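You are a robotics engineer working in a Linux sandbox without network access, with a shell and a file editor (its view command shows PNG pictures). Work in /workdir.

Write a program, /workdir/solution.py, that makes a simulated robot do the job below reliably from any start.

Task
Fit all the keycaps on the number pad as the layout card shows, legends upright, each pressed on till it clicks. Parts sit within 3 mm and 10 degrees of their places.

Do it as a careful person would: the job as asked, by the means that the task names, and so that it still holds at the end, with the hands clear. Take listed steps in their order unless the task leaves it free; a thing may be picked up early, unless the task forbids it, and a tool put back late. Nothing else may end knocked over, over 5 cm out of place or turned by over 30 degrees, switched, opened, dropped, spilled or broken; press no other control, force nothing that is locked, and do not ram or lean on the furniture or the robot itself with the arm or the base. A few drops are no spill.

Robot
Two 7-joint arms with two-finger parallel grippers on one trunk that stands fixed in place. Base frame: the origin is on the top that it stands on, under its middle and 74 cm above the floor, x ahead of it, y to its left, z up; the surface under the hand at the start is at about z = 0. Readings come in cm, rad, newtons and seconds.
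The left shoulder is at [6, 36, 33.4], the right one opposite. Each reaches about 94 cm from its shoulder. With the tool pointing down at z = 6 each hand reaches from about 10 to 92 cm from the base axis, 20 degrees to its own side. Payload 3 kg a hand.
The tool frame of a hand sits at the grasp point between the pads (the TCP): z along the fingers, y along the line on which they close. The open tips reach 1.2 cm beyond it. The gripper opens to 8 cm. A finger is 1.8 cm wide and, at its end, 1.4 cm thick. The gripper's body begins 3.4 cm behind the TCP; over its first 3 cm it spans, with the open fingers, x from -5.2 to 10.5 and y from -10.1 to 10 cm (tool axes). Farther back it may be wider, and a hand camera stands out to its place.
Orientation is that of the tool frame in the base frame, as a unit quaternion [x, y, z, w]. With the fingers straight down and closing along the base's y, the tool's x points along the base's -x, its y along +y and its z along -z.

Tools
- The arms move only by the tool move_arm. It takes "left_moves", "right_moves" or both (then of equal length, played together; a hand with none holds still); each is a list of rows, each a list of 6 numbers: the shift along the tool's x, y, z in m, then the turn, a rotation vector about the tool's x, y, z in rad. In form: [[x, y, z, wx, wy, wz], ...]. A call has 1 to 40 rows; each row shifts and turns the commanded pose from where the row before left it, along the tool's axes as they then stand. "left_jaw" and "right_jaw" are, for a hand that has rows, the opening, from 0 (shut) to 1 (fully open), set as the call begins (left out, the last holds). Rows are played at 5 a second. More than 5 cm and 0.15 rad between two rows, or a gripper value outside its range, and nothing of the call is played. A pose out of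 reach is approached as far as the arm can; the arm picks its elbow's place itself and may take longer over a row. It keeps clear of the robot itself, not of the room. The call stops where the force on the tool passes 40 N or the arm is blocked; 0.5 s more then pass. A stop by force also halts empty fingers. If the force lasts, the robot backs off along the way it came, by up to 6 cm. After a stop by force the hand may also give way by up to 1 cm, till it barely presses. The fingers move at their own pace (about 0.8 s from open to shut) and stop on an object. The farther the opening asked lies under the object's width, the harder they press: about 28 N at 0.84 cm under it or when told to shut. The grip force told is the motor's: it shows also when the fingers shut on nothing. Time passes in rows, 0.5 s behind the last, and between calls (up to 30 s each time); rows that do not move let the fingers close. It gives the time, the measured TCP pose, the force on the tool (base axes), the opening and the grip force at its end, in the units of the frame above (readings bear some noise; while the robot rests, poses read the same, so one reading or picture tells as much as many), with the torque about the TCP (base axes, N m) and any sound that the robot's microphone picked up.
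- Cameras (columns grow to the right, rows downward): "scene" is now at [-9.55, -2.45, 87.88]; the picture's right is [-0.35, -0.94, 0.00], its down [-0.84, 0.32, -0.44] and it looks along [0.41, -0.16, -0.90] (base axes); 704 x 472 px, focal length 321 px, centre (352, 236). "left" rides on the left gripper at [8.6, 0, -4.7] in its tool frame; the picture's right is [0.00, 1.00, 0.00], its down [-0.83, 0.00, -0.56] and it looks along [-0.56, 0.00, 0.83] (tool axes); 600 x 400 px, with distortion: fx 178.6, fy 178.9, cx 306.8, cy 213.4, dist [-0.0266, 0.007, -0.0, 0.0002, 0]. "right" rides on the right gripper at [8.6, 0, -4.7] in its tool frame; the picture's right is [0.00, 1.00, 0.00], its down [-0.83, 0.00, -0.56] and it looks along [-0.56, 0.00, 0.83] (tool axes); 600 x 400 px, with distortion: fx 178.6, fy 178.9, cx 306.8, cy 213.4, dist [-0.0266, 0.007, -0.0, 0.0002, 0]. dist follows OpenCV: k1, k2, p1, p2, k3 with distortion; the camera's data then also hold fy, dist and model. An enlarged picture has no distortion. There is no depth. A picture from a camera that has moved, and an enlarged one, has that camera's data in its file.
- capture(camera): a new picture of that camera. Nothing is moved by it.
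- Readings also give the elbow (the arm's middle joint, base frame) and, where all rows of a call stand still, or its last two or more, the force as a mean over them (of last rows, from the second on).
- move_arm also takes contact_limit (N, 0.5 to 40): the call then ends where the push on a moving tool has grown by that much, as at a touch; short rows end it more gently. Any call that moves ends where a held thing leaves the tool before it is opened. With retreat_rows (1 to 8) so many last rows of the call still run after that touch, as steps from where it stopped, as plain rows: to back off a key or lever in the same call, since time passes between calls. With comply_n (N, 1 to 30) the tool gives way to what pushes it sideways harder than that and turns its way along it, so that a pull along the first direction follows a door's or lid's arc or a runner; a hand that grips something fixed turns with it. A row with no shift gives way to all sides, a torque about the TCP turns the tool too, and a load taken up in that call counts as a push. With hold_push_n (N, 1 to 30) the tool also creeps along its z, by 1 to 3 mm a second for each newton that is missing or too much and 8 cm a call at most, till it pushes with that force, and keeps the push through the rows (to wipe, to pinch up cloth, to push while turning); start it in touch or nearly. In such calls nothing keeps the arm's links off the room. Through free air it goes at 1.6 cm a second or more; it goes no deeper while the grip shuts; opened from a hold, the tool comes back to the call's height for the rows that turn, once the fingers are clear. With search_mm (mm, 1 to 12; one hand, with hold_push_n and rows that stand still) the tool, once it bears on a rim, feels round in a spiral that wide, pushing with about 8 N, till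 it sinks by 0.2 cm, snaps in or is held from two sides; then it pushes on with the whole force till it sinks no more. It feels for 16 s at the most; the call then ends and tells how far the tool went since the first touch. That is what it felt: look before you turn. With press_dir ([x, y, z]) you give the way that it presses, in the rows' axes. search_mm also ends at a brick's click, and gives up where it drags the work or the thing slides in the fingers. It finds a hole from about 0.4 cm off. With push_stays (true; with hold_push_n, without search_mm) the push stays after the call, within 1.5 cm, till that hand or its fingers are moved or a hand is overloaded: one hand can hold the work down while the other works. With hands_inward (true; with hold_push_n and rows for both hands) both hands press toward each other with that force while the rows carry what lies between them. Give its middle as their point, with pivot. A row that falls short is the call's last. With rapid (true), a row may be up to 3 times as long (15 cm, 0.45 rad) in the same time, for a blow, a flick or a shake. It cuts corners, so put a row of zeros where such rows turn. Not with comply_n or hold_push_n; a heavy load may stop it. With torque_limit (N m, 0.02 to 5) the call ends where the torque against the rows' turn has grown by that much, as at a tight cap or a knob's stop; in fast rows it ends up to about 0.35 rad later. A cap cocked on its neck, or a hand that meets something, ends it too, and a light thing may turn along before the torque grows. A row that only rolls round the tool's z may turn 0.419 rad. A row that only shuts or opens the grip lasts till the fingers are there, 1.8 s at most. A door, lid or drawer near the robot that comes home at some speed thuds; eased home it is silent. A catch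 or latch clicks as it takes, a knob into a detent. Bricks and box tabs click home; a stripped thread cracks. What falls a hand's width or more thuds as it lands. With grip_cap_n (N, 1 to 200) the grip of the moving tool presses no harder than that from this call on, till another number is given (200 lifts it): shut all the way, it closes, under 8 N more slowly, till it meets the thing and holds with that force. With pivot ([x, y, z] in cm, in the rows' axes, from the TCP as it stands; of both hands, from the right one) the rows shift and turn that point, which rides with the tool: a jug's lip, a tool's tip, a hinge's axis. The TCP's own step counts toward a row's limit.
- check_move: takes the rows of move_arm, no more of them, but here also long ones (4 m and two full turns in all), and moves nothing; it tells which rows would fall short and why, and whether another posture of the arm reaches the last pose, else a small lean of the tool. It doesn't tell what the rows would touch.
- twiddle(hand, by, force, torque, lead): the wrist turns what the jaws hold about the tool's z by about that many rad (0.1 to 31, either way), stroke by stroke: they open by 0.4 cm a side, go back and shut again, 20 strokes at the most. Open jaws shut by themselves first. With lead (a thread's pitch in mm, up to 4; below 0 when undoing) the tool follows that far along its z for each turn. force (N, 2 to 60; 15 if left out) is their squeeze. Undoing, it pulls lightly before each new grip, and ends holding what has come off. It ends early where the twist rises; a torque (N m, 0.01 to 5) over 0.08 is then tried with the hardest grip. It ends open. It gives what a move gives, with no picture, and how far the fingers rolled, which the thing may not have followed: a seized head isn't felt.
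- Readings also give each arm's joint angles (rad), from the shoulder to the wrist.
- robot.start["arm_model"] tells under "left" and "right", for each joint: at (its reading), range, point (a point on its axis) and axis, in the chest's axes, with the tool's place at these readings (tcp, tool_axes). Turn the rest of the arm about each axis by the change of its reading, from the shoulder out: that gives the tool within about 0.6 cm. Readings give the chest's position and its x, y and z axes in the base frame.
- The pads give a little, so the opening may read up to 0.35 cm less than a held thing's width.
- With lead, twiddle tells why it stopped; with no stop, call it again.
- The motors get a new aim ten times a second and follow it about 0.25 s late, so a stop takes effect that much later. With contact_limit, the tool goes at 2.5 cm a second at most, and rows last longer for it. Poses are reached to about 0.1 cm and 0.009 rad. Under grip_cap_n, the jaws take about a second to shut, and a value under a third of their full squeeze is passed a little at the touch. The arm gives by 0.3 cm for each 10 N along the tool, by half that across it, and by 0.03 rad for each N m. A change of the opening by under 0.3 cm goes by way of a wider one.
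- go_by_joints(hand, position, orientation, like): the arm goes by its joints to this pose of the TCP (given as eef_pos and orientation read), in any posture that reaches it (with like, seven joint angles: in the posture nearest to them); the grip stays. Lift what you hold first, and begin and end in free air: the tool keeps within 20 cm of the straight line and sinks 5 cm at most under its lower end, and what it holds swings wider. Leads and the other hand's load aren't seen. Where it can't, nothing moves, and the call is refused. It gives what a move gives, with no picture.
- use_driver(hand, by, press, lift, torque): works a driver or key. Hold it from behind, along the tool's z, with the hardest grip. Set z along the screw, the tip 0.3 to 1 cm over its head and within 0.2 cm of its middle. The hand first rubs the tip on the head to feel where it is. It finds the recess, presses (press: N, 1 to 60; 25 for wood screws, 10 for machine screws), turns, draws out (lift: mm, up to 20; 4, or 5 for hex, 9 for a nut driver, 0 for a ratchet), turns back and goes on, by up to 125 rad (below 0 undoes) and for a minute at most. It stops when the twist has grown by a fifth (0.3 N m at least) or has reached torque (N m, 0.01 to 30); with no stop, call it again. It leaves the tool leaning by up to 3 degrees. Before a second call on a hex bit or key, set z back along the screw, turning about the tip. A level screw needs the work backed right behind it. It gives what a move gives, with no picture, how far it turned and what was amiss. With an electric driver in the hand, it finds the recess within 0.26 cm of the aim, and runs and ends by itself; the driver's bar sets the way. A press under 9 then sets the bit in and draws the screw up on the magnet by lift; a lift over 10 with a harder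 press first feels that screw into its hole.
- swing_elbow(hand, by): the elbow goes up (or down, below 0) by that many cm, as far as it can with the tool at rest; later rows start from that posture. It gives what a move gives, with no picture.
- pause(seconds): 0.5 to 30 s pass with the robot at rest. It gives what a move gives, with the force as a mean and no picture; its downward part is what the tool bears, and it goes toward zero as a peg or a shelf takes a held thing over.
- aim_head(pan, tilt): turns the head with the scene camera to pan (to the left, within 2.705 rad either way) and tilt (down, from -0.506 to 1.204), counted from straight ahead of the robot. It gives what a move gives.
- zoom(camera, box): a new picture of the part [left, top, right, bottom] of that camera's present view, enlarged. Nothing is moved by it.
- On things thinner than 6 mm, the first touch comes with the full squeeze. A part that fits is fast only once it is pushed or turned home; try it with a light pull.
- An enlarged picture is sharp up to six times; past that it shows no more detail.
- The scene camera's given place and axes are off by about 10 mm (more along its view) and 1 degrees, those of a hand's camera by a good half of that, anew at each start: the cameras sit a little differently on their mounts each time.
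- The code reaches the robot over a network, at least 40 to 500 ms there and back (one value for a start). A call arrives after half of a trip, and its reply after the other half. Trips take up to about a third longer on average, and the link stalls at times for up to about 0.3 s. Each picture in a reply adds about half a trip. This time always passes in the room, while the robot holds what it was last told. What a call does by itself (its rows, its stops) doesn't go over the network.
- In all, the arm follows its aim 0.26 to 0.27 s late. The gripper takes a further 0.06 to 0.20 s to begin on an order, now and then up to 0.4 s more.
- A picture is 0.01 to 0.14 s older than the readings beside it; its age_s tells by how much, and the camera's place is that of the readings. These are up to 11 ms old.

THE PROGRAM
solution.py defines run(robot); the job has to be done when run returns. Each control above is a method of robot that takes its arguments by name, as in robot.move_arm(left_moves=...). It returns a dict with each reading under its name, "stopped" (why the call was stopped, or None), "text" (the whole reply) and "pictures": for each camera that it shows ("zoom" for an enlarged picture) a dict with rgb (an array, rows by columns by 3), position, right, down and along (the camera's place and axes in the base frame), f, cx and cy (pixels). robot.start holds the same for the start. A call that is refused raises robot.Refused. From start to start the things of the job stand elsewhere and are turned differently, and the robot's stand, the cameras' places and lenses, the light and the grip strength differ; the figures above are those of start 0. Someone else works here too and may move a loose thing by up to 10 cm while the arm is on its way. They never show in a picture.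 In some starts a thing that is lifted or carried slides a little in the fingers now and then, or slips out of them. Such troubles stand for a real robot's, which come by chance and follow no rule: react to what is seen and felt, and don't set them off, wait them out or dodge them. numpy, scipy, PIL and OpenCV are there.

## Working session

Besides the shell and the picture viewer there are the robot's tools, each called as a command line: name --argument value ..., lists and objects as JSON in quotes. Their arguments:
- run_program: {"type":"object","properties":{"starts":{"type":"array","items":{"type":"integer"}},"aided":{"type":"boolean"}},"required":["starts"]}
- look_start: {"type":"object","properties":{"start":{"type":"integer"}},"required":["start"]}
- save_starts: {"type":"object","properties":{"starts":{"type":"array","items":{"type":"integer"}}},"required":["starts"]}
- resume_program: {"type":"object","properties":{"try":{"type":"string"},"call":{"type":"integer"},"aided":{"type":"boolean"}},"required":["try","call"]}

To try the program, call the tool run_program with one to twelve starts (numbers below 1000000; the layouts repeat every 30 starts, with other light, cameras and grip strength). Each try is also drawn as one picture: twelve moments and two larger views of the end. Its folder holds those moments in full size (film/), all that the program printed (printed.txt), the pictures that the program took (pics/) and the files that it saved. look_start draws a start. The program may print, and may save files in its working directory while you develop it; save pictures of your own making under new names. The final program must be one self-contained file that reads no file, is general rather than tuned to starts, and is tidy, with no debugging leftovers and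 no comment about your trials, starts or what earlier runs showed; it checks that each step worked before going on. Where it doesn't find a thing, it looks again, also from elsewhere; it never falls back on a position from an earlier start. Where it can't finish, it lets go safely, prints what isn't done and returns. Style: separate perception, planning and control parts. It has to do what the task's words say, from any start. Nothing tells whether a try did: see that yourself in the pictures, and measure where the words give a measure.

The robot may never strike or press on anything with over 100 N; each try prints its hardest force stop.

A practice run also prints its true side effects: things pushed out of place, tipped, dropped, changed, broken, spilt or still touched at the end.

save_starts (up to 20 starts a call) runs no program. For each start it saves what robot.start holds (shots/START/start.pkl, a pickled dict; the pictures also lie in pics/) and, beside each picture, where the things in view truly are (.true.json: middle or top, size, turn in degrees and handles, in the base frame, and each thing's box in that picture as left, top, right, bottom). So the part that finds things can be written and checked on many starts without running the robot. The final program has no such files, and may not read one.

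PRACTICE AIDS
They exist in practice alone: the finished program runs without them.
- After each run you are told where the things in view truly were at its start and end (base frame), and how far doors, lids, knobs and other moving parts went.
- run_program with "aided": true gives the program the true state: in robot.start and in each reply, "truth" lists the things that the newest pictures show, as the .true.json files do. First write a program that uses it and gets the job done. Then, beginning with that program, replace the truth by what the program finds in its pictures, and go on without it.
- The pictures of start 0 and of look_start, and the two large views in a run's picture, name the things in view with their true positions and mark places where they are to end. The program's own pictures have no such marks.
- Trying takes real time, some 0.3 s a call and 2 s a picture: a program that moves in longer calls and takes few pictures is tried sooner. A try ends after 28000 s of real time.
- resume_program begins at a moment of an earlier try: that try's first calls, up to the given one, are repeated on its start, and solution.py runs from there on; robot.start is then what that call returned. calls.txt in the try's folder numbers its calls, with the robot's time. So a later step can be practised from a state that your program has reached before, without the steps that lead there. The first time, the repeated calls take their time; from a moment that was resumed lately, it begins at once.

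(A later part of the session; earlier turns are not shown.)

```bash
cd /workdir; cat runs/017_start*/log.txt | sed 's/, / /g'
```

```text
vert.5 [[1.1 0.3 0.2] [-1.0 -1.1 0.5] [-0.2 -1.0 0.1] [0.1 -1.0 0.3] [0.5 0.7 -0.3] [-0.9 -0.2 -1.0] [1.2 0.4 0.6] [0.3 -0.5 1.1] [-0.7 0.7 1.5]]
vert.15 [[0.3 -2.2 0.4] [0.5 -0.4 1.5] [0.3 -0.8 -0.6] [0.5 -1.3 -0.3] [-0.3 1.1 -0.7] [0.9 0.3 0.8] [0.1 -0.0 -0.6] [1.4 -0.1 -0.1] [-0.6 -0.5 0.7]]
diag [[1.9 -0.9 -0.7] [1.3 -0.9 0.2] [2.2 -0.2 0.3] [0.9 -0.1 -0.9] [0.8 0.1 1.0] [0.5 -0.2 2.4] [-1.6 -0.9 -0.7] [1.0 0.9 0.2] [0.5 -0.6 0.4]]
diag2 [[0.3 -0.8 0.9] [1.0 -0.3 2.0] [1.9 -0.2 2.2] [1.7 -0.7 2.6] [1.3 0.5 -0.5] [0.5 0.1 0.3] [-0.0 -0.1 -0.1] [0.5 0.1 -0.0] [0.3 -0.6 0.6]]
far [[4.5 -0.7 1.0] [4.1 0.3 2.0] [3.9 -0.4 0.8] [4.7 -0.7 1.5] [-0.1 0.9 -0.5] [1.3 -1.2 0.3] [0.4 0.0 -0.2] [0.0 0.5 0.2] [0.0 1.0 -0.3]]
vert.15s [[5.1 -0.5 0.3] [5.6 -0.4 0.3] [5.9 -0.0 -0.2] [6.4 -0.6 1.1] [0.4 -0.1 -1.5] [1.1 1.1 0.8] [-0.0 -1.0 0.6] [1.6 0.2 -0.4] [0.3 -0.0 -1.3]]
steps 0 [[6.7 -0.4 0.4] [6.6 -0.2 -0.8] [6.8 -0.2 -0.9] [6.7 0.7 -0.8] [6.7 -0.1 -1.0] [6.7 -0.2 -0.7] [6.0 -0.3 -0.1] [6.1 0.1 -1.8] [5.4 -0.2 -1.7] [5.4 -0.4 -0.7]]
steps 0.5 [[5.3 -1.3 -0.8] [2.9 -0.0 -2.2] [0.9 0.3 -1.5] [0.9 0.3 -0.5] [-0.2 0.3 -0.5] [1.0 -0.7 -0.5] [0.4 0.9 -1.0] [-0.4 0.2 -1.4] [-0.4 0.2 -1.5] [-0.4 1.1 -1.5]]
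steps 1 [[4.6 0.5 -1.6] [1.1 0.1 -1.1] [-0.8 -0.2 -0.6] [0.7 -0.3 -1.3] [-0.0 -0.1 -1.4] [0.5 -1.0 -1.8] [-0.7 0.3 -0.7] [-1.0 0.0 -0.7] [0.7 0.8 -0.9] [0.3 -0.5 -1.2]]
pause [[0.4 -0.4 -1.1] [0.3 -0.4 -1.1] [0.4 -0.4 -1.1] [0.3 -0.4 -1.1] [0.4 -0.4 -1.1] [0.4 -0.4 -1.1] [0.3 -0.4 -1.1] [0.3 -0.4 -1.1]]
vert.5 [[0.3 0.5 0.9] [0.2 1.3 0.2] [-0.9 0.4 0.8] [-0.9 0.5 -0.4] [0.8 0.3 -0.3] [-0.4 -0.1 1.5] [0.5 0.1 -1.0] [0.1 -0.1 0.2] [0.5 -0.3 0.1]]
vert.15 [[-0.0 1.8 0.7] [-0.5 -0.0 -0.4] [0.1 0.2 0.6] [0.1 -0.1 -0.2] [0.5 0.6 0.1] [0.4 0.6 -0.4] [0.1 -1.5 -0.2] [-0.0 -0.0 0.3] [1.0 0.8 -0.9]]
diag [[1.8 -0.1 -1.9] [1.7 0.4 -0.8] [1.4 0.3 -0.7] [1.4 0.2 0.7] [0.4 0.4 -0.5] [0.3 -0.2 -0.3] [-0.6 -0.2 0.3] [-0.6 -0.1 0.6] [0.7 -0.3 1.6]]
diag2 [[1.2 0.8 0.4] [1.4 1.2 1.2] [1.1 0.5 0.9] [1.3 0.4 1.3] [1.4 1.1 -1.4] [-0.2 -0.8 0.6] [1.3 -0.3 0.5] [0.3 0.5 1.0] [0.3 -1.6 0.3]]
far [[3.6 0.0 0.1] [3.8 0.6 1.9] [4.4 0.2 1.1] [3.4 1.1 0.4] [2.2 -0.4 -0.7] [0.7 0.2 1.4] [-0.4 -0.2 -0.3] [1.3 -0.4 -1.5] [-1.1 -1.1 1.0]]
vert.15s [[5.1 0.4 -0.6] [5.3 0.8 0.2] [5.1 0.7 -0.9] [6.5 -0.7 -0.7] [0.7 1.0 -0.4] [-0.1 -0.1 -0.3] [-0.1 -0.6 -0.3] [1.2 -0.1 -0.5] [-0.5 -0.4 -0.5]]
steps 0 [[7.0 -0.6 -2.4] [7.2 0.5 -1.3] [7.4 0.4 -1.6] [6.3 -0.5 -1.7] [6.2 0.4 -1.8] [5.3 -0.6 -0.7] [6.1 -0.5 -1.3] [4.9 -0.8 -0.3] [6.0 -0.6 -1.5] [5.9 -0.6 -0.5]]
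steps 0.5 [[4.9 -0.4 -1.9] [2.8 -0.3 -2.0] [1.7 -0.4 -1.2] [-0.1 -0.1 -1.2] [0.9 -0.3 -1.5] [-0.3 0.8 -1.7] [-0.3 -0.2 -0.6] [-0.3 0.9 -1.7] [-0.1 -0.1 -0.9] [-0.1 -0.2 -2.1]]
steps 1 [[5.1 -1.0 -0.9] [0.5 0.6 -1.3] [-2.0 -0.6 -1.6] [0.7 0.6 -1.8] [0.4 -0.4 -1.7] [0.4 -0.5 -1.6] [0.5 0.5 -1.7] [-0.7 0.6 -2.9] [-0.6 -0.4 -2.6] [-0.6 0.5 -1.7]]
pause [[-0.6 0.5 -1.7] [-0.6 0.5 -1.7] [-0.6 0.5 -1.7] [-0.6 0.5 -1.7] [-0.6 0.5 -1.7] [-0.6 0.5 -1.7] [-0.6 0.5 -1.7] [-0.6 0.5 -1.7]]
```

```bash
cd /workdir; ls runs/017_start1; sed -n '20,22p;60,61p' runs/017_start1/calls.txt | cut -c1-600; python - <<'E'
import json
s=json.load(open('runs/014_start151/pics/018_zoom.json')); print(s)
import pickle
d=pickle.load(open('runs/005_start1/data.pkl','rb'))
print({k:v for k,v in d[2][1].items() if k!='truth'}); print({k:v for k,v in d[2][2].items() if k!='rgb'})
E
```

```text
calls.txt
film
film.png
log.txt
pics
printed.txt
solution.py
20 37.8 s move_arm
21 40.4 s move_arm
22 42.9 s move_arm
60 165.7 s move_arm
61 167.8 s move_arm
{'position': [30.95, 6.01, 13.94], 'right': [-0.0866, 0.9963, 0.0004], 'down': [0.9421, 0.0817, 0.325], 'along': [0.3237, 0.0284, -0.9457], 'f': 875.8, 'cx': 299.0, 'cy': -56.8, 'age_s': 0.036}
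{'stopped': None, 'text': 't: 23.0\nleft_eef_pos: [27.84, 8.48, 9.96]\nleft_orientation: [0.707, -0.707, 0.001, -0.001]\nleft_wrist_force: [0.0, 0.1, -0.2]\nleft_mean force: [-0.13, -0.05, -0.07]\nleft_moment: [0.01, 0.01, -0.01]\nleft_opening: 8.0\nleft_gripper_force: 0.2\nleft_joint angles: [2.613, 0.471, -1.475, 2.793, 1.04, 0.55, 1.752]\nleft_elbow: [-2.79, 21.14, 61.22]\nright_eef_pos: [55.11, -18.87, 34.84]\nright_orientation: [0.0, 1.0, 0.0, 0.0]\nright_wrist_force: [-0.2, 0.7, 0.4]\nright_mean force: [-0.1, 0.15, -0.1]\nright_moment: [0.03, 0.0, -0.01]\nright_opening: 8.02\nright_gripper_force: 0.0\nright_joint angles: [0.232, -0.094, 0.101, 2.136, 0.01, 1.1, 0.328]\nright_elbow: [10.88, -33.8, 65.37]\nchest position: [-0.01, -0.02, 33.39]\nchest axes: [[1.0, 0.0, 0.0], [0.0, 1.0, 0.0], [0.0, 0.0, 1.0]]\nhead pan, tilt: [0.138, 1.166]', 't': 23.0, 'left_eef_pos': [27.84, 8.48, 9.96], 'left_orientation': [0.707, -0.707, 0.001, -0.001], 'left_wrist_force': [0.0, 0.1, -0.2], 'left_mean force': [-0.13, -0.05, -0.07], 'left_moment': [0.01, 0.01, -0.01], 'left_opening': 8.0, 'left_gripper_force': 0.2, 'left_joint angles': [2.613, 0.471, -1.475, 2.793, 1.04, 0.55, 1.752], 'left_elbow': [-2.79, 21.14, 61.22], 'right_eef_pos': [55.11, -18.87, 34.84], 'right_orientation': [0.0, 1.0, 0.0, 0.0], 'right_wrist_force': [-0.2, 0.7, 0.4], 'right_mean force': [-0.1, 0.15, -0.1], 'right_moment': [0.03, 0.0, -0.01], 'right_opening': 8.02, 'right_gripper_force': 0.0, 'right_joint angles': [0.232, -0.094, 0.101, 2.136, 0.01, 1.1, 0.328], 'right_elbow': [10.88, -33.8, 65.37], 'chest position': [-0.01, -0.02, 33.39], 'chest axes': [[1.0, 0.0, 0.0], [0.0, 1.0, 0.0], [0.0, 0.0, 1.0]], 'head pan, tilt': [0.138, 1.166]}
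{'position': array([27.82, -0.06, 14.79]), 'right': array([-1.e+00, -8.e-04, -1.e-04]), 'down': array([-8.000e-04,  8.258e-01,  5.639e-01]), 'along': array([-4.000e-04,  5.639e-01, -8.258e-01]), 'f': 456.6, 'cx': 299.6, 'cy': 352.7, 'age_s': 0.03}
```

```bash
cd /workdir; cat > lib1.py <<'E'
import numpy as np, json, pickle
from scipy.spatial.transform import Rotation as Rot
def tool(yaw,pitch=0,roll=0):
    return Rot.from_euler('z',yaw,degrees=True)*Rot.from_quat([0,1,0,0])*Rot.from_euler('YX',[pitch,roll],degrees=True)
class Arm:
    def __init__(s,robot,side):
        s.robot,s.side=robot,side; s.read(robot.start); s.aim,s.turn=s.pos.copy(),s.rot; s.log=None
    def read(s,L):
        s.L=L; s.pos=np.array(L[s.side+'_eef_pos']); s.rot=Rot.from_quat(L[s.side+'_orientation'])
        s.force=np.array(L.get(s.side+'_mean force',L[s.side+'_wrist_force'])); s.opening=L[s.side+'_opening']
    def rows(s,p,R,step):
        p0,R0=s.aim.copy(),s.turn; w=(R0.inv()*R).as_rotvec()
        n=int(max(1,np.ceil(np.linalg.norm(p-p0)/step-1e-6),np.ceil(np.linalg.norm(w)/.14))); out=[]
        for i in range(1,n+1):
            d=np.round(s.turn.inv().apply(p0+(p-p0)*i/n-s.aim)/100,4); a=np.round((s.turn.inv()*R0*Rot.from_rotvec(w*i/n)).as_rotvec(),3)
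            s.aim=s.aim+s.turn.apply(d)*100; s.turn=s.turn*Rot.from_rotvec(a); out.append([float(v) for v in np.r_[d,a]])
        return out
    def move(s,p=None,R=None,step=4.5,jaw=None,still=0,tag='',**kw):
        rows=s.rows(s.aim if p is None else np.array(p,float),s.turn if R is None else R,step)+[[0]*6]*still
        if jaw is not None: kw[s.side+'_jaw']=jaw
        s.read(s.robot.move_arm(**{s.side+'_moves':rows},**kw))
        if s.L['stopped'] and 'measured' in s.L['stopped']: s.aim,s.turn=s.pos.copy(),s.rot
        if s.log: s.log(s,tag)
        return s.L
    def settle(s,p,tol=.04,tries=8,ztol=.07):
        for i in range(tries):
            e=p-s.pos
            if np.hypot(*e[:2])<tol and abs(e[2])<ztol: break
            s.move(s.aim+.6*e,step=.3)
        return i
    def zoom(s,box=(237,232,377,325)): return s.robot.zoom(camera=s.side,box=list(box))
E
cat lib1.py > solution.py; cat >> solution.py <<'E'
def run(robot):
    a=Arm(robot,'left'); b=Arm(robot,'right'); f=open('log.txt','w')
    rng=np.random.default_rng(int(robot.start['pictures']['scene']['f']*10))
    def get(n,L=None): return ([t for t in (L or a.L)['truth'] if t['name']==n+' keycap']+[None])[0]
    def P(*x): print(*x,file=f,flush=True)
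    def log(s,tag):
        extra=[l for l in s.L['text'].split('\n') if not any(l.startswith(k) for k in('t:','left','right','chest','head','stops so'))]
        if extra: P('   !',tag,extra)
    a.log=log
    a.move([*a.pos[:2],36]); a.move([30,8,36]); a.move([36,5,10],tool(0),jaw=.35)
    b.move([*b.pos[:2],36]); b.move([35,-55,36])
    def slot(c,rr): return np.array([27.41+(2-rr)*1.905,3.49-(c-1.5)*1.905,0])
    V=np.array([-.7,0,1.2]); R0=tool(0,15); up=np.array([0,0,1.])
    def grip(n,c,R,depth):
        p=c+up*(1.15-depth)-R.apply(V)
        a.move(p+up*1.5,R,step=1.5); a.move(p,step=.3); k=a.settle(p,tol=.06,ztol=.05)
        a.move(jaw=0,still=3,grip_cap_n=8); rel=R.inv().apply(c-a.pos); rel[1]=0
        e=(a.pos-p)*10; d=(a.pos-a.aim)*10; o=a.opening
        ok=not a.move(a.aim+up*1.2,step=.4)['stopped']
        P('  grip',n,'depth',depth,'e',e.round(1),'pos-aim',d.round(1),'k',k,'open',o,a.opening,ok)
        return rel if ok else None
    for n,c,rr,xy,yaw in [('six',1,1,(38.3,6.9,0),5),('minus',1,3,(38.85,-.9,0),13),('plus',3,1.5,(32.6,-9.1,.4),5),('five',1,2,(15.6,12.4,0),32)]:
        R=tool(yaw if n!='five' else yaw-90,15); C=np.array(xy)
        a.move([*a.aim[:2],8],jaw=.35); a.move(C+up*7,R,step=3); a.move(C+up*5,step=2); t=get(n,a.zoom((157,130,457,330)))
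        if t is None or np.linalg.norm(np.array(t['centre'][:2])-xy[:2])>.3: P('moved',n); continue
        depth=rng.choice([.25,.3,.35]) if n!='five' else .3
        rel=grip(n,C,R,depth)
        if rel is None: continue
        S=slot(c,rr); R1=tool(-90 if n=='five' else 0,15); R1=tool(90,15) if False else R1
        if n=='five': R1=tool(-90,15)
        a.move([*a.aim[:2],7.5],step=1.5); a.move(S+up*4.5-R1.apply(rel),R1,step=2)
        offs=[.06,.09,.12,.15,.18,.21] if n in('six','plus') else [.08,.12] if n=='minus' else [.05,.1,.15]
        for i,m in enumerate(offs):
            ang=rng.uniform(0,6.283); off=m*np.array([np.cos(ang),np.sin(ang),0]); zb=rng.choice([2.27,2.35,2.45]); T=S-R1.apply(rel)
            a.move(T+off+up*2.8,step=.4); a.settle(T+off+up*2.8,tol=.05,ztol=.1); a.move(a.aim-up*(2.8-zb),step=.1,still=2)
            e=a.pos-T; F=a.force.round(1); a.move(jaw=.28,still=2); a.move(a.aim+up*2.2,step=.4)
            t=get(n,a.zoom()); ok=t and t['tilt']<3 and abs(t['centre'][2]-3)<.1
            P(n,'off',(e[:2]*10).round(1),'|%.1f|'%(np.hypot(*e[:2])*10),'zb %.2f'%e[2],'F',F,t and (t['centre'],t['yaw'],t['tilt']),'OK' if ok else 'BAD')
            if not ok or i==len(offs)-1: break
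            rel=grip(n,S+up*2.4,R1,depth)
            if rel is None: break
        if t and t['tilt']<45 and t['centre'][2]>2.5:
            Rp=R1; T=S-Rp.apply([-.9,0,1.2]); a.move(T+up*4.3,Rp,jaw=0,step=.5,still=3); out=[]
            for k in range(8):
                L=a.move(a.aim-up*(.7 if k==0 else .12),step=.15,still=2); out.append((round(a.pos[2]-T[2],2),a.force[2].round(1),'snap' in L['text']))
                if a.force[2]>9 or L['stopped']:break
            a.move(a.aim+up*3,step=.5); t=get(n,a.zoom()); P('  press',str(out).replace('np.float64',''),t and (t['centre'],t['yaw'],t['tilt']))
E
```

```text
(no output)
```

run_program --starts '[1,91,121,151,241,271]' --aided true

```text
start 1: the program ran to its end; ended at 366 s after 286 calls; force stops 0; side effects: none; picture: runs/018_start1/film.png
truly, at the start (base frame, cm): number pad middle [27.8, 3.5, 1.1], turned -90.0 degrees; num lock keycap middle [16.2, 23.0, 0.6], turned 180.0 degrees; slash keycap middle [11.3, 6.8, 0.6], turned -29.0 degrees; star keycap middle [42.4, -7.9, 0.6], turned 83.0 degrees; minus keycap middle [38.9, -0.9, 0.6], turned 103.0 degrees; seven keycap middle [32.1, -19.5, 1.0], turned 179.0 degrees; eight keycap middle [43.0, 12.8, 0.6], turned 95.0 degrees; nine keycap middle [33.4, 12.6, 1.0], turned -59.0 degrees; plus keycap middle [32.6, -9.1, 1.0], turned -85.0 degrees; four keycap middle [35.0, -30.5, 0.6], turned -173.0 degrees; five keycap middle [15.6, 12.4, 0.6], turned -148.0 degrees; six keycap middle [38.3, 6.9, 0.6], turned -85.0 degrees; one keycap middle [7.6, 13.8, 0.6], turned -14.0 degrees; two keycap middle [14.8, -3.8, 0.6], turned -56.0 degrees; three keycap middle [43.9, 26.3, 0.6], turned 169.0 degrees; enter keycap middle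 [35.6, 17.1, 1.0], turned 110.0 degrees
truly, at the end (base frame, cm): number pad middle [27.8, 3.5, 1.1], turned -90.0 degrees; num lock keycap middle [16.2, 23.0, 0.6], turned 180.0 degrees; slash keycap middle [11.3, 6.8, 0.6], turned -29.0 degrees; star keycap middle [42.4, -7.9, 0.6], turned 83.0 degrees; minus keycap middle [25.5, 4.4, 2.8], turned 90.0 degrees; seven keycap middle [32.1, -19.5, 1.0], turned 179.0 degrees; eight keycap middle [43.0, 12.8, 0.6], turned 95.0 degrees; nine keycap middle [33.4, 12.6, 1.0], turned -59.0 degrees; plus keycap middle [28.3, 0.6, 2.8], turned -88.0 degrees; four keycap middle [35.0, -30.5, 0.6], turned -173.0 degrees; five keycap middle [27.4, 4.4, 2.8], turned -180.0 degrees; six keycap middle [29.3, 4.5, 2.8], turned -88.0 degrees; one keycap middle [7.6, 13.8, 0.6], turned -14.0 degrees; two keycap middle [14.8, -3.8, 0.6], turned -56.0 degrees; three keycap middle [43.9, 26.3, 0.6], turned 169.0 degrees; zero keycap middle [22.8, -13.2, 1.0], turned -94.0 degrees

start 91: the program ran to its end; ended at 409 s after 294 calls; force stops 0; side effects: none; picture: runs/018_start91/film.png
truly, at the start (base frame, cm): number pad middle [27.8, 3.5, 1.1], turned -90.0 degrees; num lock keycap middle [16.2, 23.0, 0.6], turned 180.0 degrees; slash keycap middle [11.3, 6.8, 0.6], turned -29.0 degrees; star keycap middle [42.4, -7.9, 0.6], turned 83.0 degrees; minus keycap middle [38.9, -0.9, 0.6], turned 103.0 degrees; seven keycap middle [32.1, -19.5, 1.0], turned 179.0 degrees; eight keycap middle [43.0, 12.8, 0.6], turned 95.0 degrees; nine keycap middle [33.4, 12.6, 1.0], turned -59.0 degrees; plus keycap middle [32.6, -9.1, 1.0], turned -85.0 degrees; four keycap middle [35.0, -30.5, 0.6], turned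 -173.0 degrees; five keycap middle [15.6, 12.4, 0.6], turned -148.0 degrees; six keycap middle [38.3, 6.9, 0.6], turned -85.0 degrees; one keycap middle [7.6, 13.8, 0.6], turned -14.0 degrees; two keycap middle [14.8, -3.8, 0.6], turned -56.0 degrees; three keycap middle [43.9, 26.3, 0.6], turned 169.0 degrees; enter keycap middle [35.6, 17.1, 1.0], turned 110.0 degrees
truly, at the end (base frame, cm): number pad middle [27.8, 3.5, 1.1], turned -90.0 degrees; num lock keycap middle [16.2, 23.0, 0.6], turned 180.0 degrees; slash keycap middle [11.3, 6.8, 0.6], turned -29.0 degrees; star keycap middle [42.4, -7.9, 0.6], turned 83.0 degrees; minus keycap middle [25.5, 4.4, 2.8], turned 89.0 degrees; seven keycap middle [32.1, -19.5, 1.0], turned 179.0 degrees; eight keycap middle [43.0, 12.8, 0.6], turned 95.0 degrees; nine keycap middle [33.4, 12.6, 1.0], turned -59.0 degrees; plus keycap middle [28.3, 1.5, 2.8], turned -90.0 degrees; four keycap middle [35.0, -30.5, 0.6], turned -173.0 degrees; five keycap middle [27.4, 4.4, 2.8], turned -179.0 degrees; six keycap middle [29.3, 4.4, 2.8], turned -89.0 degrees; one keycap middle [7.6, 13.8, 0.6], turned -14.0 degrees; two keycap middle [14.8, -3.8, 0.6], turned -56.0 degrees; three keycap middle [43.9, 26.3, 0.6], turned 169.0 degrees; enter keycap middle [35.6, 17.1, 1.0], turned 110.0 degrees

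start 121: the program ran to its end; ended at 312 s after 249 calls; force stops 0; side effects: none; picture: runs/018_start121/film.png
truly, at the start (base frame, cm): number pad middle [27.8, 3.5, 1.1], turned -90.0 degrees; num lock keycap middle [16.2, 23.0, 0.6], turned -180.0 degrees; slash keycap middle [11.3, 6.8, 0.6], turned -29.0 degrees; star keycap middle [42.4, -7.9, 0.6], turned 83.0 degrees; minus keycap middle [38.9, -0.9, 0.6], turned 103.0 degrees; seven keycap middle [32.1, -19.5, 1.0], turned 179.0 degrees; eight keycap middle [43.0, 12.8, 0.6], turned 95.0 degrees; nine keycap middle [33.4, 12.6, 1.0], turned -59.0 degrees; plus keycap middle [32.6, -9.1, 1.0], turned -85.0 degrees; four keycap middle [35.0, -30.5, 0.6], turned -173.0 degrees; five keycap middle [15.6, 12.4, 0.6], turned -148.0 degrees; six keycap middle [38.3, 6.9, 0.6], turned -85.0 degrees; one keycap middle [7.6, 13.8, 0.6], turned -14.0 degrees; two keycap middle [14.8, -3.8, 0.6], turned -56.0 degrees; three keycap middle [43.9, 26.3, 0.6], turned 169.0 degrees; enter keycap middle [35.6, 17.1, 1.0], turned 110.0 degrees
truly, at the end (base frame, cm): number pad middle [27.8, 3.5, 1.1], turned -90.0 degrees; num lock keycap middle [16.2, 23.0, 0.6], turned -180.0 degrees; slash keycap middle [11.3, 6.8, 0.6], turned -29.0 degrees; star keycap middle [42.4, -7.9, 0.6], turned 83.0 degrees; minus keycap middle [25.5, 4.4, 2.8], turned 90.0 degrees; seven keycap middle [32.1, -19.5, 1.0], turned 179.0 degrees; eight keycap middle [43.0, 12.8, 0.6], turned 95.0 degrees; nine keycap middle [33.4, 12.6, 1.0], turned -59.0 degrees; plus keycap middle [28.4, 0.6, 2.8], turned -93.0 degrees; four keycap middle [35.0, -30.5, 0.6], turned -173.0 degrees; five keycap middle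 [27.4, 4.4, 2.8], turned 180.0 degrees; six keycap middle [29.4, 3.7, 2.8], turned -90.0 degrees; one keycap middle [7.6, 13.8, 0.6], turned -14.0 degrees; two keycap middle [14.8, -3.8, 0.6], turned -56.0 degrees; enter keycap middle [35.6, 17.1, 1.0], turned 110.0 degrees; zero keycap middle [22.8, -13.2, 1.0], turned -94.0 degrees

start 151: the program ran to its end; ended at 348 s after 275 calls; force stops 0; side effects: none; picture: runs/018_start151/film.png
truly, at the start (base frame, cm): number pad middle [27.8, 3.5, 1.1], turned -90.0 degrees; num lock keycap middle [16.2, 23.0, 0.6], turned -180.0 degrees; slash keycap middle [11.3, 6.8, 0.6], turned -29.0 degrees; star keycap middle [42.4, -7.9, 0.6], turned 83.0 degrees; minus keycap middle [38.9, -0.9, 0.6], turned 103.0 degrees; seven keycap middle [32.1, -19.5, 1.0], turned 179.0 degrees; eight keycap middle [43.0, 12.8, 0.6], turned 95.0 degrees; nine keycap middle [33.4, 12.6, 1.0], turned -59.0 degrees; plus keycap middle [32.6, -9.1, 1.0], turned -85.0 degrees; four keycap middle [35.0, -30.5, 0.6], turned -173.0 degrees; five keycap middle [15.6, 12.4, 0.6], turned -148.0 degrees; six keycap middle [38.3, 6.9, 0.6], turned -85.0 degrees; one keycap middle [7.6, 13.8, 0.6], turned -14.0 degrees; two keycap middle [14.8, -3.8, 0.6], turned -56.0 degrees; three keycap middle [43.9, 26.3, 0.6], turned 169.0 degrees; enter keycap middle [35.6, 17.1, 1.0], turned 110.0 degrees
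truly, at the end (base frame, cm): number pad middle [27.8, 3.5, 1.1], turned -90.0 degrees; num lock keycap middle [16.2, 23.0, 0.6], turned -180.0 degrees; slash keycap middle [11.3, 6.8, 0.6], turned -29.0 degrees; star keycap middle [42.4, -7.9, 0.6], turned 83.0 degrees; minus keycap middle [25.5, 4.5, 2.8], turned 91.0 degrees; seven keycap middle [32.1, -19.5, 1.0], turned 179.0 degrees; eight keycap middle [43.0, 12.8, 0.6], turned 95.0 degrees; nine keycap middle [33.4, 12.6, 1.0], turned -59.0 degrees; plus keycap middle [28.4, 1.5, 2.8], turned -90.0 degrees; four keycap middle [35.0, -30.5, 0.6], turned -173.0 degrees; five keycap middle [27.4, 4.5, 2.8], turned -180.0 degrees; six keycap middle [30.1, 4.3, 2.8], turned -90.0 degrees; one keycap middle [7.6, 13.8, 0.6], turned -14.0 degrees; two keycap middle [14.8, -3.8, 0.6], turned -56.0 degrees; three keycap middle [43.9, 26.3, 0.6], turned 169.0 degrees; enter keycap middle [35.6, 17.1, 1.0], turned 110.0 degrees

start 241: the program ran to its end; ended at 343 s after 262 calls; force stops 0; side effects: none; picture: runs/018_start241/film.png
truly, at the start (base frame, cm): number pad middle [27.8, 3.5, 1.1], turned -90.0 degrees; num lock keycap middle [16.2, 23.0, 0.6], turned -180.0 degrees; slash keycap middle [11.3, 6.8, 0.6], turned -29.0 degrees; star keycap middle [42.4, -7.9, 0.6], turned 83.0 degrees; minus keycap middle [38.9, -0.9, 0.6], turned 103.0 degrees; seven keycap middle [32.1, -19.5, 1.0], turned 179.0 degrees; eight keycap middle [43.0, 12.8, 0.6], turned 95.0 degrees; nine keycap middle [33.4, 12.6, 1.0], turned -59.0 degrees; plus keycap middle [32.6, -9.1, 1.0], turned -85.0 degrees; four keycap middle [35.0, -30.5, 0.6], turned -173.0 degrees; five keycap middle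 [15.6, 12.4, 0.6], turned -148.0 degrees; six keycap middle [38.3, 6.9, 0.6], turned -85.0 degrees; one keycap middle [7.6, 13.8, 0.6], turned -14.0 degrees; two keycap middle [14.8, -3.8, 0.6], turned -56.0 degrees; three keycap middle [43.9, 26.3, 0.6], turned 169.0 degrees; enter keycap middle [35.6, 17.1, 1.0], turned 110.0 degrees
truly, at the end (base frame, cm): number pad middle [27.8, 3.5, 1.1], turned -90.0 degrees; num lock keycap middle [16.2, 23.0, 0.6], turned -180.0 degrees; slash keycap middle [11.3, 6.8, 0.6], turned -29.0 degrees; star keycap middle [42.4, -7.9, 0.6], turned 83.0 degrees; minus keycap middle [25.5, 4.5, 2.8], turned 89.0 degrees; seven keycap middle [32.1, -19.5, 1.0], turned 179.0 degrees; eight keycap middle [43.0, 12.8, 0.6], turned 95.0 degrees; nine keycap middle [33.4, 12.6, 1.0], turned -59.0 degrees; plus keycap middle [28.4, 0.6, 2.8], turned -91.0 degrees; four keycap middle [35.0, -30.5, 0.6], turned -173.0 degrees; five keycap middle [27.4, 4.5, 2.8], turned -176.0 degrees; six keycap middle [29.3, 4.5, 2.8], turned -91.0 degrees; one keycap middle [7.6, 13.8, 0.6], turned -14.0 degrees; two keycap middle [14.8, -3.8, 0.6], turned -56.0 degrees; three keycap middle [43.9, 26.3, 0.6], turned 169.0 degrees; enter keycap middle [35.6, 17.1, 1.0], turned 110.0 degrees

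start 271: the program ran to its end; ended at 283 s after 187 calls; force stops 0; side effects: none; picture: runs/018_start271/film.png
truly, at the start (base frame, cm): number pad middle [27.8, 3.5, 1.1], turned -90.0 degrees; num lock keycap middle [16.2, 23.0, 0.6], turned -180.0 degrees; slash keycap middle [11.3, 6.8, 0.6], turned -29.0 degrees; star keycap middle [42.4, -7.9, 0.6], turned 83.0 degrees; minus keycap middle [38.9, -0.9, 0.6], turned 103.0 degrees; seven keycap middle [32.1, -19.5, 1.0], turned 179.0 degrees; eight keycap middle [43.0, 12.8, 0.6], turned 95.0 degrees; nine keycap middle [33.4, 12.6, 1.0], turned -59.0 degrees; plus keycap middle [32.6, -9.1, 1.0], turned -85.0 degrees; four keycap middle [35.0, -30.5, 0.6], turned -173.0 degrees; five keycap middle [15.6, 12.4, 0.6], turned -148.0 degrees; six keycap middle [38.3, 6.9, 0.6], turned -85.0 degrees; one keycap middle [7.6, 13.8, 0.6], turned -14.0 degrees; two keycap middle [14.8, -3.8, 0.6], turned -56.0 degrees; enter keycap middle [35.6, 17.1, 1.0], turned 110.0 degrees; zero keycap middle [22.8, -13.2, 1.0], turned -94.0 degrees
truly, at the end (base frame, cm): number pad middle [27.8, 3.5, 1.1], turned -90.0 degrees; num lock keycap middle [16.2, 23.0, 0.6], turned -180.0 degrees; slash keycap middle [11.3, 6.8, 0.6], turned -29.0 degrees; star keycap middle [42.4, -7.9, 0.6], turned 83.0 degrees; minus keycap middle [25.5, 4.4, 2.8], turned 89.0 degrees; seven keycap middle [32.1, -19.5, 1.0], turned 179.0 degrees; eight keycap middle [43.0, 12.8, 0.6], turned 95.0 degrees; plus keycap middle [27.5, 0.7, 2.7], turned -87.0 degrees; four keycap middle [35.0, -30.5, 0.6], turned -173.0 degrees; five keycap middle [27.4, 4.4, 2.8], turned 179.0 degrees; six keycap middle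 [29.3, 3.6, 2.8], turned -89.0 degrees; one keycap middle [7.6, 13.8, 0.6], turned -14.0 degrees; two keycap middle [14.8, -3.8, 0.6], turned -56.0 degrees; zero keycap middle [22.8, -13.2, 1.0], turned -94.0 degrees; dot keycap middle [37.7, 13.0, 1.0], turned 95.0 degrees; stem middle [29.3, 4.4, 2.4], slid to -0.0 (shut 0.0, open 0.4)
truly, parts that move: stem slides from 0 (shut) to 4 (open) mm: -0 at the start, -0 to -0 on the way, -0 at the end
```

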